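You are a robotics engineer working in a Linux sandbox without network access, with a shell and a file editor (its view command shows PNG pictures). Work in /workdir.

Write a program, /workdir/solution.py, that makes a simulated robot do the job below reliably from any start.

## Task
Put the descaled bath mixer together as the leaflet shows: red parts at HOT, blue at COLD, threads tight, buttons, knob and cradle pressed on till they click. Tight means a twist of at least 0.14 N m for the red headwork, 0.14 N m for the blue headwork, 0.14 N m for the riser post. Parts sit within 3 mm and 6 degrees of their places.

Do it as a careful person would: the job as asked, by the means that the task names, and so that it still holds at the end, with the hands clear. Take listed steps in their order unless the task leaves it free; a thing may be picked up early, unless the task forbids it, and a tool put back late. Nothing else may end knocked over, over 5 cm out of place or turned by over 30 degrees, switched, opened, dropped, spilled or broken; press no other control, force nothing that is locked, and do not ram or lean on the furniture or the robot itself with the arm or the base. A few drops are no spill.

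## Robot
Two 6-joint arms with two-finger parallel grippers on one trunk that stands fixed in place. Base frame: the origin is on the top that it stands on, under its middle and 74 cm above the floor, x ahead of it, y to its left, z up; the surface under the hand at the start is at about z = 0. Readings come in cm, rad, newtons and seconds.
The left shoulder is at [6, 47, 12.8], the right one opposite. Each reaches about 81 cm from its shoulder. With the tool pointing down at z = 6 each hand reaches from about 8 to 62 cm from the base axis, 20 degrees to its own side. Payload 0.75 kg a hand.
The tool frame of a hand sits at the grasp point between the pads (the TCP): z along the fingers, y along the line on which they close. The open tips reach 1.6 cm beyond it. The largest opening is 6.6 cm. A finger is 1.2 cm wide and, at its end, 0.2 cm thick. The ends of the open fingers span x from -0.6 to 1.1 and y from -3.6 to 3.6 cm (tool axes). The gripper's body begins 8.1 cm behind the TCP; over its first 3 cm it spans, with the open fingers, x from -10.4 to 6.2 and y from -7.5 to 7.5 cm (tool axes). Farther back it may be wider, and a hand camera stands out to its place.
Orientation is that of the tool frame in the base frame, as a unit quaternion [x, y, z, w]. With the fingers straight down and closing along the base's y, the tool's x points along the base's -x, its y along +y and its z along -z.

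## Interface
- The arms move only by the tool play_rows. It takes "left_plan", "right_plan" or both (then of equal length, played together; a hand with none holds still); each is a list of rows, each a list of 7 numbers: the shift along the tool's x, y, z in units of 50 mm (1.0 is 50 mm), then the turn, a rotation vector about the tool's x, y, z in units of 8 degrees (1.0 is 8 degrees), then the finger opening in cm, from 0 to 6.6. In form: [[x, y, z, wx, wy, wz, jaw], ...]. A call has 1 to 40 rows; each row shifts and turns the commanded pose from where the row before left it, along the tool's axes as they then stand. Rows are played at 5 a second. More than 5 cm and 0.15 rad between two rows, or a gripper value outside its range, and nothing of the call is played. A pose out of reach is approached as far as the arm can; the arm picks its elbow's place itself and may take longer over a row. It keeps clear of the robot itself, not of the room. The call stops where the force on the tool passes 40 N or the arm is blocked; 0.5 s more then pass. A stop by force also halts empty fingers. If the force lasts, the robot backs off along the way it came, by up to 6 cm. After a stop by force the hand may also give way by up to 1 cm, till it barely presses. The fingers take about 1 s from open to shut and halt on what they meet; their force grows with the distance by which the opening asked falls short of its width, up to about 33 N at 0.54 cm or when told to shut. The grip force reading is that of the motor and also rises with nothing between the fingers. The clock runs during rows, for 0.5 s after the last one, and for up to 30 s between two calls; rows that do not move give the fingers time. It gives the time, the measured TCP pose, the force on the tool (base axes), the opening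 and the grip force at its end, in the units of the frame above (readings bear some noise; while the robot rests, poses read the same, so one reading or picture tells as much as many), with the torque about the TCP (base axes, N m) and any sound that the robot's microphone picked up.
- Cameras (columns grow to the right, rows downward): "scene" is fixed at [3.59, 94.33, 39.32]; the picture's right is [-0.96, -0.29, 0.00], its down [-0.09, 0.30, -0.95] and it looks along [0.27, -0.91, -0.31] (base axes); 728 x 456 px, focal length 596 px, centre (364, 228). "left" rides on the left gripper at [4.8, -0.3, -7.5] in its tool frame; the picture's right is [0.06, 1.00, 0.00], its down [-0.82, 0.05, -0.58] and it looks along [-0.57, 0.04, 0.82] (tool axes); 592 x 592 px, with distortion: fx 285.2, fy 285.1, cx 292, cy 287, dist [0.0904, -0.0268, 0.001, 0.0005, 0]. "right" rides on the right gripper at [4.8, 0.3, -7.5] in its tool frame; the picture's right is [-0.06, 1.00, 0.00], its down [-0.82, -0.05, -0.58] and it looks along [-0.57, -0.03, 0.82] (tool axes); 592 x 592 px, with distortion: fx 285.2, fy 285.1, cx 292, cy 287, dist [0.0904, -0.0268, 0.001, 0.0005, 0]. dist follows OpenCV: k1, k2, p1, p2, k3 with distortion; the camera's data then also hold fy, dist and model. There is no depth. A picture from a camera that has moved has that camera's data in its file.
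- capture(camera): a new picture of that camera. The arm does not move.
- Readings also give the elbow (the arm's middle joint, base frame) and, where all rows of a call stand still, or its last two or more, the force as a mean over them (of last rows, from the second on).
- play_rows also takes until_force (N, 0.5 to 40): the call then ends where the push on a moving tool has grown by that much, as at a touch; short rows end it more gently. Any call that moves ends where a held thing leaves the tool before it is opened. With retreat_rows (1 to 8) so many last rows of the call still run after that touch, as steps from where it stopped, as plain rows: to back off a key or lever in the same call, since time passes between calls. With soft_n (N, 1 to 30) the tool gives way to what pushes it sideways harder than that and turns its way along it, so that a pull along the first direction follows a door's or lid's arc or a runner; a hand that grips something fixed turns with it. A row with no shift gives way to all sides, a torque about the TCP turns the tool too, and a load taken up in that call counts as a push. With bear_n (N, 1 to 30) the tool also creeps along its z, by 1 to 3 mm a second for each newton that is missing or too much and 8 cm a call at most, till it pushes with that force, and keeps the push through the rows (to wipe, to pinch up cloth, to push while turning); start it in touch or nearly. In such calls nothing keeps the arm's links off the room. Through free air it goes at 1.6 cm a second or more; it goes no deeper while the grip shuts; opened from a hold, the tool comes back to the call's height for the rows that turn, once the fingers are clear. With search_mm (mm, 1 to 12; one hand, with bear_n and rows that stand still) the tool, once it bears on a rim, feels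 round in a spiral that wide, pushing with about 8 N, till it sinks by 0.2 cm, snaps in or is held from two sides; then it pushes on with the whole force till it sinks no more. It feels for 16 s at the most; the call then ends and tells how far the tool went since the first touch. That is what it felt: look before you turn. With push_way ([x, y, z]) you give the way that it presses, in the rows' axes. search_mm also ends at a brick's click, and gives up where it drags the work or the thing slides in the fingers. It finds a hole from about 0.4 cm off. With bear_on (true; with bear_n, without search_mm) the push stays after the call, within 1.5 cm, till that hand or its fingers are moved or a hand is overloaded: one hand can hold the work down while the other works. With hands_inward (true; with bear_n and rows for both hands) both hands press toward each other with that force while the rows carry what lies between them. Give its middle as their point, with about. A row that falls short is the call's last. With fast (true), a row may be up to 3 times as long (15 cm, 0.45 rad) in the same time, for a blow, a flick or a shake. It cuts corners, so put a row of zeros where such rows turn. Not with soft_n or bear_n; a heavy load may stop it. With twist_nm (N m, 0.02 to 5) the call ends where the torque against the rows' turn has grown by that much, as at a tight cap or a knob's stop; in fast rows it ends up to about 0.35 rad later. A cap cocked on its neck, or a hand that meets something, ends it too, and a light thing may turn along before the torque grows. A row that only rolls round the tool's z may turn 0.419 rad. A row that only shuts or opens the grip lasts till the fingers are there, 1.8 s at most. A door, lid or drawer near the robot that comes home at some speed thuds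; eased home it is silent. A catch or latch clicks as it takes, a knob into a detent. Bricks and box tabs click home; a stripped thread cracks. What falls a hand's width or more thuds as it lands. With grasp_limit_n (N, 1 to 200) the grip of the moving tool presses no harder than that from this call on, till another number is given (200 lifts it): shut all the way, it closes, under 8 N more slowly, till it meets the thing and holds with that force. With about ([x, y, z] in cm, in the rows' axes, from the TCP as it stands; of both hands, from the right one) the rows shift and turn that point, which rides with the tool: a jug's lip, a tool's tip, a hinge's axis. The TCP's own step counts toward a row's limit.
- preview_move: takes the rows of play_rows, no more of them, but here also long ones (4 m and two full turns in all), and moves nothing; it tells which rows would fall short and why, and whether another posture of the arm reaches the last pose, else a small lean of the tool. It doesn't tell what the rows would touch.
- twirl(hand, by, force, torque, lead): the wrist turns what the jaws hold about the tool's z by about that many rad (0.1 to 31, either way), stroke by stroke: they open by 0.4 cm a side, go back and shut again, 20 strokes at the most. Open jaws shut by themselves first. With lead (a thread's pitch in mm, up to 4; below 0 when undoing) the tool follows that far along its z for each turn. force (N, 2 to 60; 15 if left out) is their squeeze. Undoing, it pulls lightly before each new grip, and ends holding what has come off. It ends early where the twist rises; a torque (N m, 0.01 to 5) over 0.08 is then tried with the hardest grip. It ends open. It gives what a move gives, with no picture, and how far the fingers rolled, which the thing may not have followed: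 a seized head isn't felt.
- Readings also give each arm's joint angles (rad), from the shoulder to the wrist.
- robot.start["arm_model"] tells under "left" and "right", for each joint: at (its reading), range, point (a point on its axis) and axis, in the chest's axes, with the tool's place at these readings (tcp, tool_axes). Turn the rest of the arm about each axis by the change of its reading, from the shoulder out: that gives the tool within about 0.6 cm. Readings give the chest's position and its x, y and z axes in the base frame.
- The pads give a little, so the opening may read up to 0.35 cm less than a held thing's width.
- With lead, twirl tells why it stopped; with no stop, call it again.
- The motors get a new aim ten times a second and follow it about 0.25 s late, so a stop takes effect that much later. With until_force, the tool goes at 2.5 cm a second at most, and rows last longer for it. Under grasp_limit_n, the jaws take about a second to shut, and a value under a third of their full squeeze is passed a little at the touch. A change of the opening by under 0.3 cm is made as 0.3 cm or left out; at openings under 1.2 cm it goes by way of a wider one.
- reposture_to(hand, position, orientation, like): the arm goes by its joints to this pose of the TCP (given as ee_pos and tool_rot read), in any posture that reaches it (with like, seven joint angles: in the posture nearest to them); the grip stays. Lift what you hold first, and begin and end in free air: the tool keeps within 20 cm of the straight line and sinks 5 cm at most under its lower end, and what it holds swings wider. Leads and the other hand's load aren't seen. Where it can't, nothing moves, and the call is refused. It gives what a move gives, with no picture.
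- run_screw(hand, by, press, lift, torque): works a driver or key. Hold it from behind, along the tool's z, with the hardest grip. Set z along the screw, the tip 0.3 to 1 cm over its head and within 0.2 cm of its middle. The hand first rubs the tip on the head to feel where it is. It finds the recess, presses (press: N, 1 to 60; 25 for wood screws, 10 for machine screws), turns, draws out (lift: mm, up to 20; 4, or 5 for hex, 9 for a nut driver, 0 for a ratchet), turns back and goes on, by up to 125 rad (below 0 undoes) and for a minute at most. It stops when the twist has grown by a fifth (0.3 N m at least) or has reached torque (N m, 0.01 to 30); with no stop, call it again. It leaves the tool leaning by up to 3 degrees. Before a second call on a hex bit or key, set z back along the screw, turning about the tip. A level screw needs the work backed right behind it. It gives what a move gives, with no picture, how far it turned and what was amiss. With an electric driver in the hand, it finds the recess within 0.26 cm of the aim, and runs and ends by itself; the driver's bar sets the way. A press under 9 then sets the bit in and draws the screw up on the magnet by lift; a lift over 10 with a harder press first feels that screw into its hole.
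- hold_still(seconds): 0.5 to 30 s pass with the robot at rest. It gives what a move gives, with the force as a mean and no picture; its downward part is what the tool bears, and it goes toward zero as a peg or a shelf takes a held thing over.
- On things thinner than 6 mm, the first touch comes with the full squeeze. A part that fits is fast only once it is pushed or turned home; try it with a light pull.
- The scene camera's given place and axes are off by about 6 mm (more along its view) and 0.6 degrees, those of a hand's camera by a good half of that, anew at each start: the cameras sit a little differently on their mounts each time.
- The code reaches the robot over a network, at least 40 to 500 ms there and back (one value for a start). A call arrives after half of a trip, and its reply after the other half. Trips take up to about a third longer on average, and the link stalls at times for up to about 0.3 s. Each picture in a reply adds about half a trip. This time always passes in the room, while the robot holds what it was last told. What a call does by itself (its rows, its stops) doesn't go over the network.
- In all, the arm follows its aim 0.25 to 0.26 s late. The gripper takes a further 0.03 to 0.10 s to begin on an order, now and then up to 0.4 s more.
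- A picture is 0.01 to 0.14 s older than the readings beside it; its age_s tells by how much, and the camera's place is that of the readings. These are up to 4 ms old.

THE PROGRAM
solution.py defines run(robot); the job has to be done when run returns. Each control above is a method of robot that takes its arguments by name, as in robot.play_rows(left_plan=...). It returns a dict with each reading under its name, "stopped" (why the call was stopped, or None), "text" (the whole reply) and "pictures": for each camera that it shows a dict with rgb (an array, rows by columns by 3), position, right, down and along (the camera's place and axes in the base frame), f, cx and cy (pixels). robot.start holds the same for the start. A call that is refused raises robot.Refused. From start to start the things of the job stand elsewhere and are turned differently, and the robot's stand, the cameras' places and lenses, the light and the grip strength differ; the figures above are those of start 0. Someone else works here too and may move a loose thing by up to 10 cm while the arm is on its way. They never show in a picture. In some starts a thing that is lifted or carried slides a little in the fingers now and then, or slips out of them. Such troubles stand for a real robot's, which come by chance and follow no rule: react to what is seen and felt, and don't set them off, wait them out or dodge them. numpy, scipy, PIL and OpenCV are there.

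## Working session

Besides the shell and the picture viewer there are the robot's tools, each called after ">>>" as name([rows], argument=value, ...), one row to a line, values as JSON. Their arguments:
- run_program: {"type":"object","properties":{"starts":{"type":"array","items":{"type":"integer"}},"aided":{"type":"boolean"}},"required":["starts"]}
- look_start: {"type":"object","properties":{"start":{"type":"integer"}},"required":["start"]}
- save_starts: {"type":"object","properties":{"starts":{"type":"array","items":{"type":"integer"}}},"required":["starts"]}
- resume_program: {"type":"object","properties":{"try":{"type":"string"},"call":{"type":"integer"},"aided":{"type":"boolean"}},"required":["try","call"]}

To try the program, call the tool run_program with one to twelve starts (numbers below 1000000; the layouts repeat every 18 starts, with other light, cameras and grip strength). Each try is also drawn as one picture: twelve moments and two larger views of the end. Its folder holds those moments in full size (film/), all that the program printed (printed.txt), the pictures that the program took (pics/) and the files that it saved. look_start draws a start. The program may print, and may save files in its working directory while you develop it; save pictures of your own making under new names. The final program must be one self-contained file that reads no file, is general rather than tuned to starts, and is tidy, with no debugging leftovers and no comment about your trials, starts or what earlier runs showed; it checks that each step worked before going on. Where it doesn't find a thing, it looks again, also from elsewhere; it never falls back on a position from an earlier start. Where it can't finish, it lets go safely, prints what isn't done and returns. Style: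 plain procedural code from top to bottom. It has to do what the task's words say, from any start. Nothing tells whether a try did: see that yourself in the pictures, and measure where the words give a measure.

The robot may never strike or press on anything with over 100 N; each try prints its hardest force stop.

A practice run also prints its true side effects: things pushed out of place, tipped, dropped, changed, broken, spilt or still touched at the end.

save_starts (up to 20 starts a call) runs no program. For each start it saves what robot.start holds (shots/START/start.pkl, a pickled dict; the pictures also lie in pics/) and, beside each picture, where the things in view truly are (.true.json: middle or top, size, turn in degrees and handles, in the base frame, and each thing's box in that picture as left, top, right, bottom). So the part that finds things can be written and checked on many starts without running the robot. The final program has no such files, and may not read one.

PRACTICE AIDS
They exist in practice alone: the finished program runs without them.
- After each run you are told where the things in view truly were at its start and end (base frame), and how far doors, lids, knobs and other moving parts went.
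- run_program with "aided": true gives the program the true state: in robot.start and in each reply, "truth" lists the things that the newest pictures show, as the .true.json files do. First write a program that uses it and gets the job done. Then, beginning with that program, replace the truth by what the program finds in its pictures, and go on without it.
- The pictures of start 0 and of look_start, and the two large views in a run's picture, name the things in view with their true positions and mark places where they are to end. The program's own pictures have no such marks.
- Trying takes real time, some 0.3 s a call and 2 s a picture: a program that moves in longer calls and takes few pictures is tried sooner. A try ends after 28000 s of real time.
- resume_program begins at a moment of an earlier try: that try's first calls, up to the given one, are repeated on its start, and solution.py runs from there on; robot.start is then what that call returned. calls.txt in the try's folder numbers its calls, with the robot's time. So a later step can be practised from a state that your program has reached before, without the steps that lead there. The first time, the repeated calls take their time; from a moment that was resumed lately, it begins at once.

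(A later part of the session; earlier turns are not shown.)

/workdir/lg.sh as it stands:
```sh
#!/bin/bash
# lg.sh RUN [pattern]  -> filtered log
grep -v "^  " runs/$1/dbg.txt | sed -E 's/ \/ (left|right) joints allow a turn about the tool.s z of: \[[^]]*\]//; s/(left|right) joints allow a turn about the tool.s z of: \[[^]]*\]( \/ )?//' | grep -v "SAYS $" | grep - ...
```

>>> run_program(starts=[108,109,110,111,112,113,114,115,116,117,118,119])

```text
start 108: the program ran to its end; ended at 1412 s after 777 calls; force stops 0; side effects: none; picture: runs/015_start108/film.png
truly, at the start (base frame, cm): bath mixer body middle [33.8, 4.1, 4.6], turned -94.0 degrees; washer jumper middle [31.7, 36.3, 2.3], turned -176.0 degrees; bell shroud middle [47.2, 42.4, 2.0], turned -56.0 degrees; washer jumper middle [36.9, 40.8, 2.3], turned -4.0 degrees; bell shroud middle [42.0, 20.8, 2.2], turned 9.0 degrees; diverter piston middle [31.2, 25.8, 2.4], turned -102.0 degrees; cross handle middle [23.8, -20.8, 1.8], turned -171.0 degrees; cross handle middle [21.1, -31.8, 1.8], turned -76.0 degrees; shower handset middle [39.0, -26.5, 3.4], turned -94.0 degrees; red headwork middle [25.4, 43.2, 1.1], turned 128.0 degrees; red index button middle [26.2, 30.5, 1.5], turned 33.0 degrees; blue headwork middle [47.1, 34.9, 2.1], turned -25.0 degrees; blue index button middle [22.2, 12.6, 0.7], turned -145.0 degrees; diverter knob middle [35.9, 24.3, 1.9], turned 179.0 degrees; riser post middle [32.0, -19.4, 6.2], turned -94.0 degrees; handset cradle middle [31.2, -30.9, 3.1], turned -94.0 degrees
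truly, at the end (base frame, cm): bath mixer body middle [33.9, 4.0, 4.6], turned -94.0 degrees; bell shroud middle [36.8, 12.7, 10.1], turned -153.0 degrees; bell shroud middle [35.5, -5.2, 10.1], turned 27.0 degrees; cross handle middle [35.6, -5.1, 12.6], turned 86.0 degrees; cross handle middle [36.8, 12.8, 12.6], turned -3.0 degrees; shower handset middle [36.2, 5.4, 19.8], turned -93.0 degrees; red index button middle [36.8, 12.8, 14.3], turned 16.0 degrees; blue index button middle [35.6, -5.1, 14.3], turned 149.0 degrees; diverter knob middle [30.6, 4.2, 9.3], turned -178.0 degrees; riser post middle [36.2, 3.8, 13.6], turned -51.0 degrees; handset cradle middle [36.2, 3.8, 20.0], turned -93.0 degrees; valve parts board middle [35.6, 32.2, 1.0], turned -94.0 degrees; shower parts board middle [31.2, -25.5, 2.2], turned -95.0 degrees; yellow t-shirt middle [53.5, -40.5, 3.1], its own corners (two of the hem, then the upper outer ends) [[50.2, -41.4, 0.9], [52.7, -42.3, 0.1], [58.7, -49.5, 0.1], [51.4, -30.4, 0.2]], the middle of its top edge [58.0, -39.1, 0.2], 22% lying open; oak tray middle [28.0, 43.5, -20.3], turned -94.0 degrees

start 109: the program ran to its end; ended at 1355 s after 691 calls; force stops 0; side effects: none; picture: runs/015_start109/film.png
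truly, at the start (base frame, cm): bath mixer body middle [31.0, 1.8, 4.6], turned -80.0 degrees; washer jumper middle [28.9, 33.8, 2.3], turned -1.0 degrees; bell shroud middle [37.3, 31.7, 2.1], turned -161.0 degrees; washer jumper middle [12.0, 27.8, 0.6], turned -87.0 degrees; bell shroud middle [36.5, 22.8, 2.4], turned -154.0 degrees; diverter piston middle [29.2, 30.3, 2.4], turned -96.0 degrees; cross handle middle [28.7, -21.3, 1.8], turned -79.0 degrees; cross handle middle [25.7, -32.5, 1.3], turned -37.0 degrees; shower handset middle [43.9, -26.0, 3.4], turned -79.0 degrees; red headwork middle [25.2, 26.5, 2.1], turned 141.0 degrees; red index button middle [19.1, 25.6, 1.5], turned -80.0 degrees; blue headwork middle [33.8, 37.5, 2.1], turned -72.0 degrees; blue index button middle [21.7, 21.7, 1.5], turned 103.0 degrees; diverter knob middle [25.5, 22.0, 1.9], turned -80.0 degrees; riser post middle [35.5, -22.5, 2.1], turned 122.0 degrees; handset cradle middle [37.5, -32.3, 3.1], turned -79.0 degrees
truly, at the end (base frame, cm): bath mixer body middle [31.0, 1.7, 4.6], turned -80.0 degrees; bell shroud middle [34.9, -6.7, 10.1], turned 127.0 degrees; bell shroud middle [31.7, 10.9, 10.1], turned -125.0 degrees; cross handle middle [31.7, 11.0, 12.6], turned 11.0 degrees; cross handle middle [34.9, -6.7, 12.6], turned -79.0 degrees; shower handset middle [33.0, 3.6, 19.8], turned -80.0 degrees; blue index button middle [34.8, -6.7, 14.4], turned -9.0 degrees; diverter knob middle [27.7, 1.2, 9.3], turned -124.0 degrees; riser post middle [33.2, 2.1, 13.6], turned -123.0 degrees; handset cradle middle [33.2, 2.1, 20.0], turned 100.0 degrees; valve parts board middle [26.0, 29.4, 1.0], turned -80.0 degrees; shower parts board middle [36.2, -27.0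, 2.2], turned -79.0 degrees; orange towel middle [48.4, 48.0, 2.5], its own corners [[47.3, 56.0, 0.5], [39.1, 44.4, 1.5], [58.2, 44.7, 0.3], [44.0, 53.4, 5.4]], 24% lying open

start 110: the program ran to its end; ended at 1162 s after 608 calls; force stops 0; side effects: none; picture: runs/015_start110/film.png
truly, at the start (base frame, cm): bath mixer body middle [27.8, -1.1, 4.6], turned 117.0 degrees; washer jumper middle [10.0, 22.6, 0.6], turned -71.0 degrees; bell shroud middle [20.6, 33.4, 2.4], turned -147.0 degrees; washer jumper middle [16.1, 25.6, 2.3], turned -76.0 degrees; bell shroud middle [23.4, 23.9, 2.4], turned 115.0 degrees; diverter piston middle [28.5, 35.2, 2.4], turned 140.0 degrees; cross handle middle [28.4, -25.8, 1.8], turned 162.0 degrees; cross handle middle [30.9, -39.4, 1.8], turned 155.0 degrees; shower handset middle [45.9, -29.8, 3.4], turned -76.0 degrees; red headwork middle [33.3, 33.6, 1.3], turned 40.0 degrees; red index button middle [13.7, 19.5, 1.1], turned -45.0 degrees; blue headwork middle [31.7, 25.5, 4.2], turned -76.0 degrees; blue index button middle [16.2, 14.4, 1.5], turned 90.0 degrees; diverter knob middle [24.1, 17.6, 1.9], turned -76.0 degrees; riser post middle [37.0, -25.3, 6.2], turned -76.0 degrees; handset cradle middle [39.9, -36.4, 3.1], turned -76.0 degrees
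truly, at the end (base frame, cm): bath mixer body middle [27.8, -1.1, 4.6], turned 117.0 degrees; bell shroud middle [21.6, 5.7, 10.1], turned -167.0 degrees; bell shroud middle [29.9, -10.1, 10.1], turned -167.0 degrees; diverter piston middle [25.8, -2.2, 8.8], turned 107.0 degrees; cross handle middle [21.6, 5.8, 12.6], turned -153.0 degrees; cross handle middle [29.9, -10.2, 12.6], turned -153.0 degrees; shower handset middle [26.5, -3.8, 19.8], turned 117.0 degrees; red index button middle [29.9, -10.2, 14.3], turned 60.0 degrees; blue index button middle [21.6, 5.8, 14.3], turned -135.0 degrees; diverter knob middle [30.7, 0.4, 9.3], turned -76.0 degrees; riser post middle [25.8, -2.2, 13.6], turned -43.0 degrees; handset cradle middle [25.8, -2.2, 20.0], turned 117.0 degrees; valve parts board middle [23.8, 25.2, 1.0], turned -75.0 degrees; orange towel middle [45.0, 45.3, 2.5], its own corners [[43.3, 53.2, 0.5], [36.0, 41.0, 1.5], [55.0, 42.7, 0.3], [40.2, 50.3, 5.4]], 24% lying open; shower parts board middle [38.3, -31.2, 2.2], turned -76.0 degrees

start 111: the program ran to its end; ended at 1202 s after 657 calls; force stops 0; side effects: none; picture: runs/015_start111/film.png
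truly, at the start (base frame, cm): bath mixer body middle [35.4, 1.7, 4.6], turned 105.0 degrees; washer jumper middle [12.2, 32.2, 1.7], turned 80.0 degrees; bell shroud middle [24.4, 35.1, 2.4], turned -75.0 degrees; washer jumper middle [28.1, 39.8, 2.3], turned 44.0 degrees; bell shroud middle [26.2, 28.3, 2.4], turned -75.0 degrees; diverter piston middle [32.4, 25.6, 2.4], turned -109.0 degrees; cross handle middle [32.5, -22.5, 1.8], turned -79.0 degrees; cross handle middle [34.1, -30.8, 1.8], turned -79.0 degrees; shower handset middle [47.7, -27.2, 3.4], turned -79.0 degrees; red headwork middle [17.9, 34.8, 2.1], turned -54.0 degrees; red index button middle [16.0, 25.7, 1.5], turned 135.0 degrees; blue headwork middle [33.1, 33.7, 1.8], turned -36.0 degrees; blue index button middle [20.2, 3.0, 0.7], turned -40.0 degrees; diverter knob middle [25.4, 22.2, 1.9], turned -75.0 degrees; riser post middle [39.1, -22.2, 6.2], turned -79.0 degrees; handset cradle middle [41.3, -33.5, 3.1], turned -79.0 degrees
truly, at the end (base frame, cm): bath mixer body middle [35.5, 1.7, 4.6], turned 105.0 degrees; bell shroud middle [31.0, 9.7, 10.1], turned -106.0 degrees; bell shroud middle [35.5, -7.7, 10.1], turned 178.0 degrees; cross handle middle [30.9, 9.8, 12.6], turned -73.0 degrees; cross handle middle [35.5, -7.6, 12.6], turned 15.0 degrees; shower handset middle [33.4, 0.4, 19.8], turned 107.0 degrees; red index button middle [35.5, -7.6, 14.3], turned -20.0 degrees; blue index button middle [30.9, 9.8, 14.3], turned -28.0 degrees; diverter knob middle [38.6, 2.6, 9.3], turned -115.0 degrees; riser post middle [33.2, 1.1, 13.6], turned 82.0 degrees; handset cradle middle [33.2, 1.1, 20.0], turned -74.0 degrees; valve parts board middle [24.8, 29.4, 1.0], turned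 -75.0 degrees; orange towel middle [46.1, 50.0, 2.5], its own corners [[44.3, 57.9, 0.5], [37.1, 45.7, 1.5], [56.1, 47.5, 0.3], [41.3, 55.0, 5.4]], 24% lying open; shower parts board middle [39.7, -28.2, 2.2], turned -79.0 degrees

start 112: the program ran to its end; ended at 1584 s after 790 calls; force stops 0; side effects: mx index hot is still touched; picture: runs/015_start112/film.png
truly, at the start (base frame, cm): bath mixer body middle [33.4, 2.5, 4.6], turned -76.0 degrees; washer jumper middle [16.0, 35.3, 2.3], turned 5.0 degrees; bell shroud middle [27.6, 35.7, 2.4], turned 133.0 degrees; washer jumper middle [16.3, 31.8, 2.3], turned 141.0 degrees; bell shroud middle [27.6, 28.3, 2.4], turned -76.0 degrees; diverter piston middle [32.3, 23.6, 2.4], turned -76.0 degrees; cross handle middle [30.8, -16.9, 1.8], turned 0.0 degrees; cross handle middle [36.0, -35.3, 1.8], turned 21.0 degrees; shower handset middle [48.2, -25.3, 3.4], turned -76.0 degrees; red headwork middle [34.8, 34.6, 2.1], turned -8.0 degrees; red index button middle [16.2, 24.3, 1.1], turned -92.0 degrees; blue headwork middle [35.6, 26.0, 2.1], turned -171.0 degrees; blue index button middle [17.5, 19.8, 1.1], turned 12.0 degrees; diverter knob middle [26.6, 22.2, 1.9], turned -76.0 degrees; riser post middle [39.3, -20.8, 6.2], turned -76.0 degrees; handset cradle middle [42.1, -31.9, 3.1], turned -76.0 degrees
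truly, at the end (base frame, cm): bath mixer body middle [33.3, 2.7, 4.6], turned -75.0 degrees; bell shroud middle [33.2, 11.9, 10.1], turned 118.0 degrees; bell shroud middle [37.7, -5.5, 10.1], turned -177.0 degrees; diverter piston middle [35.5, 3.2, 8.8], turned -77.0 degrees; cross handle middle [37.8, -5.5, 12.6], turned 15.0 degrees; cross handle middle [33.2, 11.9, 12.6], turned -165.0 degrees; shower handset middle [48.2, -25.3, 3.4], turned -76.0 degrees; red headwork middle [33.2, 12.0, 11.1], turned -165.0 degrees; red index button middle [15.9, 37.1, 62.3], turned -115.0 degrees; blue index button middle [17.5, 19.8, 1.1], turned 12.0 degrees; diverter knob middle [30.1, 1.9, 9.3], turned -114.0 degrees; riser post middle [39.3, -20.8, 6.2], turned -76.0 degrees; handset cradle middle [42.1, -31.9, 3.1], turned -76.0 degrees; shower parts board middle [40.8, -26.6, 2.2], turned -76.0 degrees
While clearing the hands: there is no way to set the red button down
While clearing the hands: there is no way to set the red button down
While clearing the hands: there is no way to set the red button down
Not done (there is no way to set the red button down): red button, handle, blue button, handle, riser, cradle, handset

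start 113: the program ran to its end; ended at 1317 s after 616 calls; force stops 0; side effects: none; picture: runs/015_start113/film.png
truly, at the start (base frame, cm): bath mixer body middle [33.0, 1.3, 4.6], turned -95.0 degrees; washer jumper middle [26.0, 37.7, 2.3], turned -26.0 degrees; bell shroud middle [34.9, 39.0, 2.4], turned -179.0 degrees; washer jumper middle [34.3, 33.3, 2.3], turned -47.0 degrees; bell shroud middle [35.7, 27.6, 2.4], turned -95.0 degrees; diverter piston middle [41.2, 19.9, 2.4], turned 96.0 degrees; cross handle middle [24.7, -21.1, 1.8], turned -95.0 degrees; cross handle middle [18.2, -33.5, 1.1], turned -65.0 degrees; shower handset middle [38.0, -29.8, 3.4], turned -95.0 degrees; red headwork middle [40.8, 37.3, 2.1], turned -23.0 degrees; red index button middle [22.8, 22.0, 0.7], turned 101.0 degrees; blue headwork middle [26.0, 31.3, 2.1], turned -142.0 degrees; blue index button middle [22.5, 12.7, 0.7], turned 72.0 degrees; diverter knob middle [32.9, 22.2, 1.9], turned -95.0 degrees; riser post middle [33.1, -16.2, 2.6], turned -41.0 degrees; handset cradle middle [30.2, -34.1, 3.1], turned -95.0 degrees
truly, at the end (base frame, cm): bath mixer body middle [32.9, 1.3, 4.6], turned -95.0 degrees; bell shroud middle [34.6, -7.9, 10.1], turned -147.0 degrees; bell shroud middle [35.9, 10.2, 10.1], turned -121.0 degrees; cross handle middle [36.0, 10.1, 12.6], turned -4.0 degrees; cross handle middle [34.6, -7.8, 12.6], turned -95.0 degrees; shower handset middle [35.3, 2.6, 19.8], turned -94.0 degrees; blue index button middle [34.5, -7.8, 14.3], turned 54.0 degrees; diverter knob middle [29.7, 1.6, 9.3], turned -114.0 degrees; riser post middle [35.2, 1.2, 13.6], turned -153.0 degrees; handset cradle middle [35.2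, 1.2, 20.0], turned -93.0 degrees; shower parts board middle [30.1, -28.7, 2.2], turned -95.0 degrees; valve parts board middle [35.2, 29.2, 1.0], turned -95.0 degrees; yellow t-shirt middle [52.0, -43.5, 3.1], its own corners (two of the hem, then the upper outer ends) [[48.8, -44.4, 0.9], [51.3, -45.3, 0.1], [57.2, -52.6, 0.1], [50.1, -33.4, 0.2]], the middle of its top edge [56.6, -42.2, 0.2], 22% lying open

start 114: the program ran to its end; ended at 1131 s after 591 calls; force stops 0; side effects: none; picture: runs/015_start114/film.png
truly, at the start (base frame, cm): bath mixer body middle [24.8, 1.1, 4.6], turned -165.0 degrees; washer jumper middle [22.4, 39.4, 0.6], turned 8.0 degrees; bell shroud middle [31.3, 28.8, 2.4], turned -156.0 degrees; washer jumper middle [25.4, 31.5, 2.3], turned 158.0 degrees; bell shroud middle [18.2, 28.6, 2.1], turned 39.0 degrees; diverter piston middle [38.3, 25.9, 2.4], turned -162.0 degrees; cross handle middle [24.1, -24.5, 1.8], turned 0.0 degrees; cross handle middle [21.4, -34.0, 1.8], turned 100.0 degrees; shower handset middle [37.6, -32.9, 3.4], turned -90.0 degrees; red headwork middle [37.4, 31.7, 4.2], turned -90.0 degrees; red index button middle [23.1, 22.2, 1.5], turned 134.0 degrees; blue headwork middle [38.1, 18.9, 2.1], turned 53.0 degrees; blue index button middle [17.9, 16.8, 1.0], turned 88.0 degrees; diverter knob middle [28.1, 19.0, 1.9], turned -90.0 degrees; riser post middle [30.1, -26.4, 6.2], turned -90.0 degrees; handset cradle middle [30.2, -37.9, 3.1], turned -90.0 degrees
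truly, at the end (base frame, cm): bath mixer body middle [25.0, 0.9, 4.6], turned -168.0 degrees; bell shroud middle [34.2, 0.4, 10.1], turned -144.0 degrees; bell shroud middle [16.7, -3.3, 10.1], turned 50.0 degrees; diverter piston middle [25.5, -1.3, 8.8], turned 164.0 degrees; cross handle middle [16.7, -3.3, 12.6], turned -78.0 degrees; cross handle middle [34.3, 0.4, 12.6], turned -168.0 degrees; shower handset middle [26.8, -1.1, 19.8], turned -168.0 degrees; red index button middle [34.3, 0.5, 14.3], turned 167.0 degrees; blue index button middle [16.7, -3.3, 14.3], turned 111.0 degrees; diverter knob middle [24.3, 4.1, 9.3], turned -112.0 degrees; riser post middle [25.5, -1.4, 13.6], turned -71.0 degrees; handset cradle middle [25.5, -1.4, 20.0], turned 13.0 degrees; shower parts board middle [29.9, -32.4, 2.2], turned -90.0 degrees; valve parts board middle [29.8, 26.2, 1.0], turned -90.0 degrees; yellow t-shirt middle [52.5, -44.9, 3.1], its own corners (two of the hem, then the upper outer ends) [[49.3, -46.0, 0.9], [51.9, -46.7, 0.1], [58.3, -53.5, 0.1], [49.8, -34.9, 0.2]], the middle of its top edge [56.9, -43.2, 0.2], 22% lying open; orange towel middle [55.3, 40.6, 2.5], its own corners [[55.6, 48.7, 0.5], [45.5, 38.7, 1.5], [64.3, 35.6, 0.3], [51.9, 46.6, 5.4]], 24% lying open

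start 115: the program ran to its end; ended at 1503 s after 749 calls; force stops 0; side effects: none; picture: runs/015_start115/film.png
truly, at the start (base frame, cm): bath mixer body middle [35.9, -2.9, 4.6], turned -82.0 degrees; washer jumper middle [33.0, 28.4, 2.3], turned -173.0 degrees; bell shroud middle [36.9, 36.8, 2.1], turned 97.0 degrees; washer jumper middle [21.6, 26.1, 2.3], turned -149.0 degrees; bell shroud middle [38.4, 30.1, 2.4], turned 131.0 degrees; diverter piston middle [18.2, 32.6, 0.8], turned 100.0 degrees; cross handle middle [34.0, -20.7, 1.4], turned -84.0 degrees; cross handle middle [33.2, -35.3, 1.8], turned -87.0 degrees; shower handset middle [47.2, -33.6, 3.4], turned -87.0 degrees; red headwork middle [41.3, 19.9, 2.1], turned 120.0 degrees; red index button middle [25.1, 21.4, 1.5], turned -82.0 degrees; blue headwork middle [25.8, 32.3, 2.1], turned 98.0 degrees; blue index button middle [21.5, 8.7, 0.7], turned -112.0 degrees; diverter knob middle [32.1, 19.7, 1.9], turned 26.0 degrees; riser post middle [30.2, -29.7, 1.8], turned -167.0 degrees; handset cradle middle [39.9, -38.9, 3.1], turned -87.0 degrees
truly, at the end (base frame, cm): bath mixer body middle [35.7, -2.8, 4.6], turned -81.0 degrees; bell shroud middle [39.3, -11.4, 10.1], turned -60.0 degrees; bell shroud middle [36.7, 6.4, 10.1], turned -129.0 degrees; cross handle middle [39.3, -11.4, 12.6], turned -171.0 degrees; cross handle middle [36.6, 6.5, 12.6], turned 100.0 degrees; shower handset middle [47.0, -33.6, 3.4], turned -87.0 degrees; red index button middle [36.6, 6.5, 14.3], turned -82.0 degrees; blue index button middle [39.3, -11.3, 14.3], turned -136.0 degrees; diverter knob middle [32.4, -3.3, 9.3], turned 10.0 degrees; riser post middle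 [38.0, -2.4, 13.6], turned 92.0 degrees; handset cradle middle [38.0, -2.4, 20.0], turned -78.0 degrees; shower parts board middle [39.5, -33.5, 2.2], turned -87.0 degrees; valve parts board middle [32.1, 24.8, 1.0], turned -82.0 degrees; orange towel middle [55.4, 42.5, 2.5], its own corners [[54.6, 50.6, 0.5], [45.9, 39.4, 1.5], [65.0, 38.8, 0.3], [51.2, 48.1, 5.4]], 24% lying open
Not done (something is in the fingers' way): cradle, handset

start 116: the program ran to its end; ended at 1160 s after 626 calls; force stops 0; side effects: mx handset is still touched; picture: runs/015_start116/film.png
truly, at the start (base frame, cm): bath mixer body middle [27.7, 4.2, 4.6], turned -16.0 degrees; washer jumper middle [40.4, 42.4, 2.3], turned -74.0 degrees; bell shroud middle [26.9, 45.2, 2.0], turned -53.0 degrees; washer jumper middle [36.4, 36.5, 2.3], turned -147.0 degrees; bell shroud middle [34.0, 31.9, 2.4], turned -93.0 degrees; diverter piston middle [39.9, 28.8, 2.4], turned 132.0 degrees; cross handle middle [22.7, -15.3, 1.8], turned -100.0 degrees; cross handle middle [21.2, -23.6, 1.8], turned -100.0 degrees; shower handset middle [35.1, -25.2, 3.4], turned -100.0 degrees; red headwork middle [45.2, 39.9, 2.1], turned 33.0 degrees; red index button middle [27.4, 29.9, 1.5], turned -73.0 degrees; blue headwork middle [22.3, 35.3, 2.1], turned 175.0 degrees; blue index button middle [20.6, 27.3, 0.7], turned -73.0 degrees; diverter knob middle [31.2, 26.4, 1.9], turned -93.0 degrees; riser post middle [28.9, -17.4, 6.2], turned -100.0 degrees; handset cradle middle [26.8, -28.8, 3.1], turned -100.0 degrees
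truly, at the end (base frame, cm): bath mixer body middle [27.8, 4.3, 4.6], turned -16.0 degrees; bell shroud middle [37.1, 4.0, 10.1], turned 130.0 degrees; bell shroud middle [19.7, 9.0, 10.1], turned -141.0 degrees; cross handle middle [19.7, 9.0, 12.6], turned 75.0 degrees; cross handle middle [37.0, 4.1, 12.6], turned -15.0 degrees; shower handset middle [15.2, -27.3, 71.3], turned -17.0 degrees; red index button middle [19.7, 9.0, 14.3], turned -102.0 degrees; blue index button middle [37.1, 4.1, 14.3], turned -143.0 degrees; diverter knob middle [26.9, 1.1, 9.3], turned -122.0 degrees; riser post middle [28.4, 6.5, 13.6], turned -108.0 degrees; handset cradle middle [28.4, 6.5, 20.0], turned -16.0 degrees; valve parts board middle [33.5, 33.5, 1.0], turned -93.0 degrees; orange towel middle [59.6, 46.3, 2.4], its own corners [[60.5, 54.3, 0.6], [49.8, 45.0, 1.5], [68.4, 40.7, 0.3], [56.7, 52.6, 5.2]], 24% lying open
While clearing the hands: a move was refused: row 1 steps farther than a row can; nothing moved
While clearing the hands: a move was refused: row 1 steps farther than a row can; nothing moved
While clearing the hands: a move was refused: row 1 steps farther than a row can; nothing moved
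While clearing the hands: a move was refused: row 1 steps farther than a row can; nothing moved
While clearing the hands: a move was refused: row 1 steps farther than a row can; nothing moved
While clearing the hands: a move was refused: row 1 steps farther than a row can; nothing moved
Not done (a move was refused: row 1 steps farther than a row can; nothing moved): handset

start 117: the program ran to its end; ended at 1700 s after 860 calls; force stops 0; side effects: none; picture: runs/015_start117/film.png
truly, at the start (base frame, cm): bath mixer body middle [30.3, 2.1, 4.6], turned -85.0 degrees; washer jumper middle [36.3, 31.6, 2.3], turned -98.0 degrees; bell shroud middle [17.4, 37.1, 2.4], turned -29.0 degrees; washer jumper middle [23.3, 37.1, 2.3], turned -65.0 degrees; bell shroud middle [25.8, 21.9, 2.4], turned -87.0 degrees; diverter piston middle [29.0, 30.0, 2.4], turned -69.0 degrees; cross handle middle [24.2, -21.5, 1.8], turned 13.0 degrees; cross handle middle [25.2, -30.1, 1.8], turned 2.0 degrees; shower handset middle [40.5, -27.7, 3.4], turned -85.0 degrees; red headwork middle [37.8, 37.6, 2.1], turned -18.0 degrees; red index button middle [20.5, 26.8, 1.5], turned -85.0 degrees; blue headwork middle [37.0, 24.2, 2.1], turned -166.0 degrees; blue index button middle [20.2, 21.7, 1.5], turned -31.0 degrees; diverter knob middle [31.8, 17.5, 1.0], turned -167.0 degrees; riser post middle [33.0, -16.6, 1.7], turned -33.0 degrees; handset cradle middle [33.5, -33.3, 3.1], turned -85.0 degrees
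truly, at the end (base frame, cm): bath mixer body middle [30.2, 2.1, 4.6], turned -85.0 degrees; bell shroud middle [33.5, -6.7, 10.1], turned 161.0 degrees; bell shroud middle [31.7, 11.2, 10.1], turned -108.0 degrees; cross handle middle [31.7, 11.2, 12.6], turned 96.0 degrees; cross handle middle [33.4, -6.7, 12.6], turned 5.0 degrees; shower handset middle [32.4, 3.5, 19.8], turned -85.0 degrees; red index button middle [31.7, 11.3, 14.3], turned -117.0 degrees; blue index button middle [33.4, -6.7, 14.3], turned -136.0 degrees; diverter knob middle [27.0, 1.8, 9.3], turned 171.0 degrees; riser post middle [32.6, 2.3, 13.6], turned -156.0 degrees; handset cradle middle [32.6, 2.3, 20.0], turned -85.0 degrees; valve parts board middle [27.7, 29.9, 1.0], turned -85.0 degrees; shower parts board middle [32.8, -27.9, 2.2], turned -85.0 degrees; orange towel middle [51.7, 46.5, 2.5], its own corners [[51.3, 54.6, 0.5], [42.1, 43.8, 1.5], [61.2, 42.4, 0.3], [47.8, 52.3, 5.4]], 24% lying open; yellow t-shirt middle [56.7, -38.9, 3.1], its own corners (two of the hem, then the upper outer ends) [[53.6, -40.3, 0.9], [56.2, -40.7, 0.1], [63.3, -46.9, 0.1], [53.1, -29.2, 0.2]], the middle of its top edge [60.9, -36.8, 0.2], 22% lying open

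start 118: the program ran to its end; ended at 1289 s after 630 calls; force stops 0; side effects: none; picture: runs/015_start118/film.png
truly, at the start (base frame, cm): bath mixer body middle [30.8, 3.5, 4.6], turned -76.0 degrees; washer jumper middle [21.7, 27.7, 2.3], turned -9.0 degrees; bell shroud middle [23.1, 36.1, 2.4], turned -76.0 degrees; washer jumper middle [9.1, 33.1, 0.6], turned 164.0 degrees; bell shroud middle [28.6, 43.4, 2.1], turned 4.0 degrees; diverter piston middle [29.8, 28.8, 2.4], turned 166.0 degrees; cross handle middle [29.8, -20.1, 1.8], turned -83.0 degrees; cross handle middle [29.1, -32.1, 1.8], turned -114.0 degrees; shower handset middle [44.6, -25.9, 3.4], turned -83.0 degrees; red headwork middle [33.0, 33.1, 2.1], turned -58.0 degrees; red index button middle [17.2, 26.4, 1.5], turned -76.0 degrees; blue headwork middle [34.0, 25.0, 2.1], turned -63.0 degrees; blue index button middle [19.4, 19.5, 1.5], turned 21.0 degrees; diverter knob middle [28.9, 22.9, 1.9], turned 122.0 degrees; riser post middle [36.4, -20.3, 6.2], turned -83.0 degrees; handset cradle middle [37.8, -31.7, 3.1], turned -83.0 degrees
truly, at the end (base frame, cm): bath mixer body middle [30.6, 3.5, 4.6], turned -77.0 degrees; bell shroud middle [35.0, -4.8, 10.1], turned 106.0 degrees; bell shroud middle [30.8, 12.8, 10.1], turned 18.0 degrees; cross handle middle [35.0, -4.7, 12.6], turned -76.0 degrees; cross handle middle [30.8, 12.8, 12.6], turned 16.0 degrees; shower handset middle [32.5, 5.6, 19.8], turned -77.0 degrees; red index button middle [30.8, 12.8, 14.3], turned -57.0 degrees; blue index button middle [35.0, -4.7, 14.3], turned -105.0 degrees; diverter knob middle [27.4, 2.8, 9.3], turned 6.0 degrees; riser post middle [32.9, 4.1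, 13.6], turned -42.0 degrees; handset cradle middle [32.9, 4.1, 20.0], turned -77.0 degrees; valve parts board middle [23.9, 30.7, 1.0], turned -76.0 degrees; orange towel middle [44.9, 50.9, 2.5], its own corners [[43.2, 58.8, 0.5], [35.9, 46.6, 1.5], [54.9, 48.3, 0.3], [40.1, 55.9, 5.4]], 24% lying open; shower parts board middle [36.9, -26.3, 2.2], turned -83.0 degrees

start 119: the program ran to its end; ended at 1098 s after 590 calls; force stops 0; side effects: none; picture: runs/015_start119/film.png
truly, at the start (base frame, cm): bath mixer body middle [25.8, 0.8, 4.6], turned -90.0 degrees; washer jumper middle [30.5, 36.8, 2.3], turned 128.0 degrees; bell shroud middle [24.2, 40.5, 2.0], turned 26.0 degrees; washer jumper middle [29.1, 29.9, 2.3], turned 138.0 degrees; bell shroud middle [41.3, 31.9, 2.4], turned 98.0 degrees; diverter piston middle [35.3, 20.6, 2.4], turned -121.0 degrees; cross handle middle [20.7, -24.5, 1.8], turned -91.0 degrees; cross handle middle [17.7, -33.6, 1.8], turned 127.0 degrees; shower handset middle [35.6, -29.9, 3.4], turned -96.0 degrees; red headwork middle [35.8, 39.5, 2.1], turned 129.0 degrees; red index button middle [24.9, 28.8, 1.5], turned 110.0 degrees; blue headwork middle [40.3, 21.3, 2.1], turned -140.0 degrees; blue index button middle [23.8, 19.2, 1.1], turned 121.0 degrees; diverter knob middle [32.0, 22.2, 1.9], turned -96.0 degrees; riser post middle [29.2, -23.3, 2.1], turned 95.0 degrees; handset cradle middle [27.6, -34.0, 3.1], turned -96.0 degrees
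truly, at the end (base frame, cm): bath mixer body middle [25.8, 0.5, 4.6], turned -90.0 degrees; bell shroud middle [28.1, -8.5, 10.1], turned 140.0 degrees; bell shroud middle [28.2, 9.5, 10.1], turned 44.0 degrees; diverter piston middle [28.1, 0.5, 8.8], turned -138.0 degrees; cross handle middle [28.0, -8.5, 12.6], turned 178.0 degrees; cross handle middle [28.1, 9.5, 12.6], turned -90.0 degrees; shower handset middle [28.0, 1.9, 19.8], turned -91.0 degrees; red index button middle [28.1, 9.5, 14.3], turned 95.0 degrees; blue index button middle [28.0, -8.5, 14.3], turned 104.0 degrees; diverter knob middle [22.5, 0.5, 9.3], turned -120.0 degrees; riser post middle [28.1, 0.5, 13.6], turned 156.0 degrees; handset cradle middle [28.1, 0.5, 20.0], turned -91.0 degrees; shower parts board middle [27.8, -28.6, 2.2], turned -97.0 degrees; valve parts board middle [34.6, 29.2, 1.0], turned -96.0 degrees; yellow t-shirt middle [49.1, -44.1, 3.1], its own corners (two of the hem, then the upper outer ends) [[45.9, -44.9, 0.9], [48.3, -45.8, 0.1], [54.0, -53.3, 0.1], [47.6, -33.8, 0.2]], the middle of its top edge [53.7, -42.9, 0.2], 22% lying open
```

```bash
cd /workdir; ./lg.sh 015_start112 "PLAN|SETBACK|DONE|AGAIN|FOUND|END" 170 | tail -40; echo; ./lg.sh 015_start115 "PLAN|SETBACK|DONE|AGAIN|FOUND|END|TURN|PRESS|seat" 170 | tail -32; echo; ./lg.sh 015_start116 "PLAN|SETBACK|DONE|AGAIN|FOUND|END" 170 | tail -32 | head -16
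```

```text
[578 1218s] SETBACK the red button does not go onto its seat
[579 1221s] REPLAN 4.13 True
[625 1287s] SETBACK the red button does not go onto its seat
[626 1290s] REPLAN 3.86 True
[671 1352s] SETBACK the red button does not go onto its seat
[672 1354s] REPLAN 4.86 True
[720 1416s] SETBACK the red button does not go onto its seat
[721 1419s] REPLAN 3.98 True
[770 1489s] SETBACK the red button does not go onto its seat
[771 1492s] REPLAN 6.05 True
[774 1507s] SETBACK the part has moved in the fingers
[775 1509s] REPLAN inf False
[775 1509s] SETBACK there is no way to set the red button down
[776 1514s] REPLAN inf False
[776 1514s] SETBACK there is no way to set the red button down
[777 1520s] REPLAN inf False
[777 1520s] SETBACK there is no way to set the red button down
[778 1525s] REPLAN inf False
[778 1525s] SETBACK there is no way to set the red button down
[779 1530s] REPLAN inf False
[779 1530s] SETBACK there is no way to set the red button down
[780 1535s] REPLAN inf False
[780 1535s] SETBACK there is no way to set the red button down
[781 1540s] REPLAN inf False
[781 1540s] SETBACK there is no way to set the red button down
[782 1545s] REPLAN inf False
[782 1545s] SETBACK there is no way to set the red button down
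[783 1550s] REPLAN inf False
[783 1550s] SETBACK there is no way to set the red button down
[784 1554s] REPLAN inf False
[784 1554s] SETBACK there is no way to set the red button down
[785 1559s] REPLAN inf False
[785 1559s] SETBACK there is no way to set the red button down
[786 1564s] REPLAN inf False
[786 1564s] SETBACK there is no way to set the red button down
[786 1564s] DONE 10 there is no way to set the red button down
[787 1569s] REPLAN inf False
[788 1574s] REPLAN inf False
[789 1579s] REPLAN inf False
[790 1584s] END wall 7242 cpu 177

[642 1267s] TURN cradle 11.8 4.04
[654 1289s] seat? [-0.1  -0.01 -0.03] [0.41 3.9 ]
[654 1289s] TURN cradle 12.1 3.9
[658 1302s] SETBACK something is in the fingers' way
[660 1305s] seat? [-0.11 -0.01 -0.04] [0.09 3.61]
[660 1305s] TURN cradle 12.6 3.61
[665 1320s] SETBACK something is in the fingers' way
[667 1323s] seat? [ 0.05 -0.04 -0.03] [0.71 3.94]
[667 1323s] TURN cradle 11.9 3.94
[678 1342s] seat? [ 0.03 -0.03 -0.01] [0.26 3.67]
[678 1342s] TURN cradle 13.3 3.67
[685 1360s] SETBACK something is in the fingers' way
[687 1364s] seat? [-0.09 -0.04 -0.  ] [0.53 3.64]
[687 1364s] TURN cradle 13.6 3.64
[691 1377s] SETBACK something is in the fingers' way
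[693 1380s] seat? [-0.07 -0.01  0.  ] [0.65 3.56]
[693 1380s] TURN cradle 13.6 3.56
[705 1402s] seat? [0.1  0.01 0.03] [0.29 3.82]
[705 1402s] TURN cradle 13.7 3.82
[709 1416s] SETBACK something is in the fingers' way
[711 1418s] seat? [ 0.18 -0.02  0.04] [1.25 4.63]
[711 1418s] TURN cradle 14.8 4.63
[723 1440s] seat? [-0.1   0.   -0.05] [0.42 3.87]
[723 1440s] TURN cradle 15.1 3.87
[727 1454s] SETBACK something is in the fingers' way
[729 1457s] seat? [-0.1   0.   -0.05] [0.17 3.76]
[729 1457s] TURN cradle 15.4 3.76
[741 1480s] seat? [-0.   -0.02 -0.04] [0.45 3.74]
[741 1480s] TURN cradle 15.3 3.74
[745 1493s] SETBACK something is in the fingers' way
[745 1493s] DONE 15 something is in the fingers' way
[749 1503s] END wall 6163 cpu 124

[603 1142s] REPLAN inf False
[603 1142s] SETBACK there is no way to set the handset down
[604 1144s] REPLAN inf False
[604 1144s] SETBACK there is no way to set the handset down
[605 1145s] REPLAN inf False
[605 1145s] SETBACK there is no way to set the handset down
[606 1146s] REPLAN inf False
[606 1146s] SETBACK there is no way to set the handset down
[607 1148s] REPLAN inf False
[607 1148s] SETBACK there is no way to set the handset down
[608 1149s] REPLAN inf False
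[608 1149s] SETBACK there is no way to set the handset down
[609 1151s] REPLAN inf False
[609 1151s] SETBACK there is no way to set the handset down
[610 1152s] REPLAN inf False
[610 1152s] SETBACK there is no way to set the handset down
```

```bash
cd /workdir && cat src/p1_arm.py src/p2_motion.py
```

```text
"""Puts the bath mixer together with two arms and their hand cameras.

Lengths are in cm and angles in rad.  A pose is a pair (position, rotation matrix).
"""
from functools import lru_cache
from itertools import product

import cv2
import numpy as np
from scipy.linalg import block_diag
from scipy.spatial import cKDTree
from scipy.spatial.transform import Rotation

HANDS = ("left", "right")
OPEN = 6.6
UP = np.array([0.0, 0.0, 1.0])
EYE = np.eye(3)
DOWN = np.diag([-1.0, 1.0, -1.0])
ORIGIN = (np.zeros(3), EYE)
ARM = {hand: {} for hand in HANDS}
JOB = {"level": ORIGIN, "tried": [], "clicks": 0, "searches": 0, "fitted": {}}


class Setback(Exception):
    """Something did not go as planned; the step goes on from how things then stand."""


# ---------------------------------------------------------------- geometry

def vec(*values):
    return np.array(values, float)


def norm(v):
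    return np.linalg.norm(v, axis=-1)


def unit(v):
    return v / np.maximum(norm(v), 1e-12)[..., None]


def rot_x(a):
    c, s = np.cos(a), np.sin(a)
    return np.array([[1, 0, 0], [0, c, -s], [0, s, c]])


def rot_y(a):
    c, s = np.cos(a), np.sin(a)
    return np.array([[c, 0, s], [0, 1, 0], [-s, 0, c]])


def rot_z(a):
    c, s = np.cos(a), np.sin(a)
    return np.array([[c, -s, 0], [s, c, 0], [0, 0, 1]])


def rot(v):
    return cv2.Rodrigues(np.array(v, float))[0]


def rotvec(R):
    return Rotation.from_matrix(R).as_rotvec()


def swing(a, b):
    """The shortest rotation that takes direction a to direction b."""
    axis = np.cross(a, b)
    if norm(axis) < 1e-9:
        return EYE if a @ b > 0 else rot(np.pi * unit(np.cross(a, vec(0.6, 0.7, 0.4))))
    return rot(unit(axis) * np.arctan2(norm(axis), a @ b))


def levelled(R):
    return swing(R[:, 2], UP) @ R


def angle(a, b):
    return np.arctan2(norm(np.cross(a, b)), a @ b)


def chain(a, b):
    return a[0] + a[1] @ b[0], a[1] @ b[1]


def inverse(a):
    return -a[1].T @ a[0], a[1].T


def carry(pose, points):
    return points @ pose[1].T + pose[0]


def local(pose, points):
    return (points - pose[0]) @ pose[1]


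def shifted(pose, by):
    return pose[0] + by, pose[1]


def nudged(pose, step):
    return pose[0] + step[:3], rot(step[3:]) @ pose[1]


def gap(a, b):
    """The shift and the turn that lead from pose b to pose a."""
    return np.r_[a[0] - b[0], rotvec(a[1] @ b[1].T)]


def lever(r):
    """Maps a shift and a turn about some point to those about a point r away from it."""
    A = np.eye(6)
    A[:3, 3:] = np.cross(EYE, r).T
    return A


# ---------------------------------------------------------------- the arms' kinematics

def read_arm_model(start):
    for hand in HANDS:
        model = start["arm_model"][hand]
        used = [j for j in range(7) if any(model["axis"][j])]
        frame, points, signs = ORIGIN, [], []
        for j, way in zip(used, (2, 1, 1, 2, 1, 2)):
            point, axis = vec(*model["point"][j]), unit(vec(*model["axis"][j]))
            points.append(carry(frame, point))
            signs.append(np.sign(frame[1][way] @ axis))
            back = rot(-axis * model["at"][j])
            frame = chain(frame, (point - back @ point, back))
        limits = np.array(model["range"])[used]
        ARM[hand].update(
            shoulder=vec(*start["chest position"]) + points[1], upper=(points[2] - points[1]) * vec(1, 0, 1),
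            fore=norm(points[4] - points[2]), hand=norm(carry(frame, vec(*model["tcp"])) - points[4]),
            used=used, signs=vec(*signs), low=limits[:, 0], high=limits[:, 1],
            cal=np.zeros(24), play=np.zeros(6), finger_shift=np.zeros(3))


def links(hand, q):
    """The tool's pose, and each joint's axis and a point on it."""
    arm = ARM[hand]
    waist = rot_z(q[0])
    elbow = arm["shoulder"] + waist @ rot_y(q[1]) @ arm["upper"]
    fore = waist @ rot_y(q[1] + q[2]) @ rot_z(q[3])
    wrist = elbow + arm["fore"] * fore[:, 2]
    R = fore @ rot_y(q[4]) @ rot_z(q[5])
    axes = np.array([UP, waist[:, 1], waist[:, 1], fore[:, 2], fore[:, 1], R[:, 2]])
    points = np.array([arm["shoulder"], arm["shoulder"], elbow, wrist, wrist, wrist])
    return (wrist + arm["hand"] * R[:, 2], R), axes, points


def forward(hand, q):
    return links(hand, q)[0]


def jacobian(hand, q, point=None):
    pose, axes, points = links(hand, q)
    return np.vstack([np.cross(axes, (pose[0] if point is None else point) - points).T, axes.T])


def solve(hand, pose):
    """The joint angles for a tool pose, elbow up; None when it is too far."""
    arm = ARM[hand]
    w = pose[0] - arm["hand"] * pose[1][:, 2] - arm["shoulder"]
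    upper, fore = norm(arm["upper"]), arm["fore"]
    c = (w @ w - upper ** 2 - fore ** 2) / (2 * upper * fore)
    if abs(c) > 1:
        return None
    bend, crank = np.arccos(c), np.arctan2(arm["upper"][0], arm["upper"][2])
    waist = np.arctan2(w[1], w[0])
    lift = np.arctan2(np.hypot(w[0], w[1]), w[2]) - np.arctan2(fore * np.sin(bend), upper + fore * c)
    M = (rot_z(waist) @ rot_y(lift + bend)).T @ pose[1]
    return vec(waist, lift - crank, bend + crank, np.arctan2(M[1, 2], M[0, 2]),
               np.arccos(np.clip(M[2, 2], -1, 1)), np.arctan2(M[2, 1], -M[2, 0]))


def weight_torques(hand, q):
    """Roughly what the arm's own weight loads each joint with, in N m."""
    pose, axes, points = links(hand, q)
    spots = np.array([0.3 * points[1] + 0.7 * points[2], 0.65 * points[2] + 0.35 * points[3],
                      0.15 * points[2] + 0.85 * points[3], carry(pose, vec(0, 0, -15)), carry(pose, vec(-1, 0, -10))])
    kilos = np.triu(np.ones((6, 5)), -1) * vec(0.8, 0.3, 0.4, 0.1, 0.6)
    moments = kilos @ spots - kilos.sum(1)[:, None] * points
    return 0.0981 * (moments[:, 0] * axes[:, 1] - moments[:, 1] * axes[:, 0])


def joint_error(hand, q, play):
    """How far the joints truly are from their readings: offset, sag under weight, and backlash."""
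    cal = ARM[hand]["cal"]
    return cal[:6] + cal[6:12] * weight_torques(hand, q) + cal[12:18] * play


def true_tool(hand, q, play):
    return chain(JOB["level"], forward(hand, q + joint_error(hand, q, play)))


def camera_mount(hand):
    arm = ARM[hand]
    return nudged(arm["mount"], arm["cal"][18:])


# ---------------------------------------------------------------- moving the arms
# The joints are soft and have friction: a joint only follows once its command is a band's width
# ahead of it.  "lag" is how far each command is ahead, and every move makes up for it.

STIFFNESS = vec(43, 265, 227, 10.4, 37, 10.4)


def friction(hand, q):
    """The middle and the half width of the band by which each command may lead its joint."""
    load = weight_torques(hand, q)
    return (vec(0, -2.9 * load[1], 0, 22 * load[3], 5 * load[4], 0) / 1000,
            vec(1.7, 8.5 + 1.7 * abs(load[1]), 5.5, 1.8, 3.0, 3.5) / 1000)


def take_readings(reply):
    for hand in HANDS:
        arm = ARM[hand]
        q = solve(hand, read_pose(hand, reply))
        joints = vec(*reply[hand + "_joint angles"])[arm["used"]] * arm["signs"]
        q = joints if q is None or abs(q - joints).max() > 0.02 else q
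        arm["play"] = np.clip(arm["play"] + (q - arm.get("q", q)) / 0.003, -1, 1)
        arm.update(q=q, opening=reply[hand + "_opening"], force=vec(*reply[hand + "_ft_force"]),
                   torque=vec(*reply[hand + "_torque"]))
    JOB["clicks"] += any(sound in str(reply.get("heard")) for sound in ("snap", "click"))
    reply.get("heard") and dbg("HEARD", reply["heard"])  #DEV


def tool(hand):
    """Where the tool truly is."""
    return true_tool(hand, ARM[hand]["q"], ARM[hand]["play"])


def joints_for(hand, pose):
    """The joint readings at which the tool truly is at this pose."""
    q = solve(hand, chain(inverse(JOB["level"]), pose))
    if q is None:
        return None
    return q - joint_error(hand, q - ARM[hand]["cal"][:6], ARM[hand]["play"])


def send(hand, aims, jaw=None, **options):
    """Plays a row for each commanded set of joint angles."""
    arm = ARM[hand]
    arm["jaw"] = arm["jaw"] if jaw is None else float(np.clip(jaw, 0, OPEN))
    last = commanded(hand)
    pose, rows = forward(hand, last), []
    for aim in aims:
        whole = gap(forward(hand, aim), pose)
        count = int(max(norm(whole[:3]) / 4.0, norm(whole[3:]) / 0.125)) + 1
        if abs(aim - last)[:5].max() < 1e-9:
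            count = int(abs(aim - last)[5] / 0.3) + 1
        for k in range(1, count + 1):
            new = forward(hand, last + (aim - last) * k / count)
            step = chain(inverse(pose), new)
            rows.append([*map(float, np.r_[step[0] / 5, np.degrees(rotvec(step[1])) / 8]), arm["jaw"]])
            pose = new
        last = aim
    for k in range(0, len(rows), 40):
        try:
            reply = JOB["robot"].play_rows(**{hand + "_plan": rows[k:k + 40]}, **options)
        except JOB["robot"].Refused as refusal:
            raise Setback(f"a move was refused: {refusal}")
        take_readings(reply)
        arm["lag"] = np.zeros(6) if reply["stopped"] else last - arm["q"] - friction(hand, arm["q"])[0]
        reply["stopped"] and dbg("stopped", reply["stopped"])  #DEV
        if reply["stopped"] and options:
            return False
        if reply["stopped"] or arm["held"] and arm["opening"] < arm["squeezed"] / 2:
            raise Setback(reply["stopped"] or "the part slipped out")
    return True


def follow(hand, path, jaw=None, rest=1, free=True):
    """Takes the joints through a list of readings, making up for their friction."""
    arm = ARM[hand]
    at, aims = arm["q"].copy(), []
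    side = np.clip(arm["lag"] / friction(hand, at)[1], -1, 1)
    moved = np.zeros(6, bool)
    for q in path:
        moves = abs(q - at) > 0.0006
        side, at, moved = np.where(moves, np.sign(q - at), side), np.where(moves, q, at), moved | moves
        middle, band = friction(hand, at)
        aims.append(at + middle + side * band)
    start = arm["q"]
    send(hand, aims + aims[-1:] * rest, jaw)
    dbg("follow", hand, np.round(1000 * (arm["q"] - start)), np.round(1000 * (arm["q"] - at), 1), level=2)  #DEV
    if free:
        went = moved & (abs(arm["q"] - start) > 0.0012) | (abs(arm["lag"]) > band) & (abs(arm["lag"]) < band + 0.02)
        arm["lag"] = np.where(went, np.where(moved, side, np.sign(arm["lag"])) * band, arm["lag"])


def joint_line(hand, start, end):
    count = 1
    while True:
        path = [start + (end - start) * k / count for k in range(count + 1)]
        poses = [forward(hand, q) for q in path]
        steps = np.array([gap(a, b) for a, b in zip(poses, poses[1:])])
        over = max(norm(steps[:, :3]).max() / 3.2, norm(steps[:, 3:]).max() / 0.11)
        if over <= 1:
            return path[1:]
        count = max(count + 1, int(count * over))


def straight_line(hand, start, end, step=1.5):
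    """Joint readings along a straight line between two true poses; None where it leaves the arm's reach."""
    whole = gap(end, start)
    count = int(max(norm(whole[:3]) / step, norm(whole[3:]) / 0.08)) + 1
    path = [joints_for(hand, nudged(start, whole * k / count)) for k in range(1, count + 1)]
    return None if any(q is None for q in path) else path


def commanded(hand):
    return ARM[hand]["q"] + friction(hand, ARM[hand]["q"])[0] + ARM[hand]["lag"]


def slide(hand, pose, step=1.0, **manner):
    """Moves the tool straight to a pose; tells by how much it misses it."""
    path = straight_line(hand, tool(hand), pose, step)
    if path is None:
        raise Setback("a pose is out of reach")
    follow(hand, path, **manner)
    return tool(hand)[0] - pose[0]


def rise(hand, height):
    """Lifts the tool straight up, or from the shoulder where the arm does not reach that far."""
    q = ARM[hand]["q"]
    for straight in (height, height / 2, height / 4, 0):
        pose = shifted(tool(hand), straight * UP) if ARM[hand]["held"] else backed_off(tool(hand), straight)
        if strain(hand, pose) < np.inf or not straight:
            path = straight_line(hand, tool(hand), pose) or [q]
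            swung = joint_line(hand, path[-1], path[-1] - vec(0, (height - straight) / 45, 0, 0, 0, 0))
            return follow(hand, path + swung)


def push(hand, force, point):
    """Leans on what the tool touches at a point, by leading the joints as far as that force bends them."""
    q = ARM[hand]["q"]
    middle, band = friction(hand, q)
    torques = jacobian(hand, q, point + forward(hand, q)[0] - tool(hand)[0])[:3].T @ force / 100
    start, end = commanded(hand), q + middle + torques / STIFFNESS + band / 2 * np.tanh(torques / STIFFNESS / band)
    send(hand, [start + (end - start) * min(k / 4, 1) for k in range(1, 7)])


def relax(hand):
    """Takes the load off what the tool touches."""
    send(hand, [commanded(hand) - ARM[hand]["lag"]])


def set_jaw(hand, opening):
    send(hand, [commanded(hand)] * 2, opening)


def look(hand):
    reply = JOB["robot"].capture(camera=hand)
    view = make_view(hand, reply["pictures"][hand], ARM[hand]["opening"])
    stash("view", tag="look" if THINGS else "survey", hand=hand, q=view["q"], play=view["play"], jaw=view["jaw"], grip=ARM[hand].get("grip"), held=ARM[hand]["held"] and ARM[hand]["held"]["kind"], things=[(t["kind"], t["pose"]) for t in THINGS], cal={h: ARM[h]["cal"] for h in HANDS}, level=JOB["level"])  #DEV
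    return view


def begin(robot):
    JOB["robot"] = robot
    read_arm_model(robot.start)
    take_readings(robot.start)
    for hand in HANDS:
        read_camera(hand, robot.start)
        ARM[hand].update(lag=np.zeros(6), jaw=min(OPEN, ARM[hand]["opening"]), held=None)


def camera_at(hand, place, yaw, lean=0.0, side=0.0):
    """The tool pose with the camera at a place, looking toward yaw, leaning up and sideways."""
    R = rot_z(yaw) @ rot_y(-lean) @ rot_x(side) @ DOWN
    return place - R @ ARM[hand]["mount"][0], R
```

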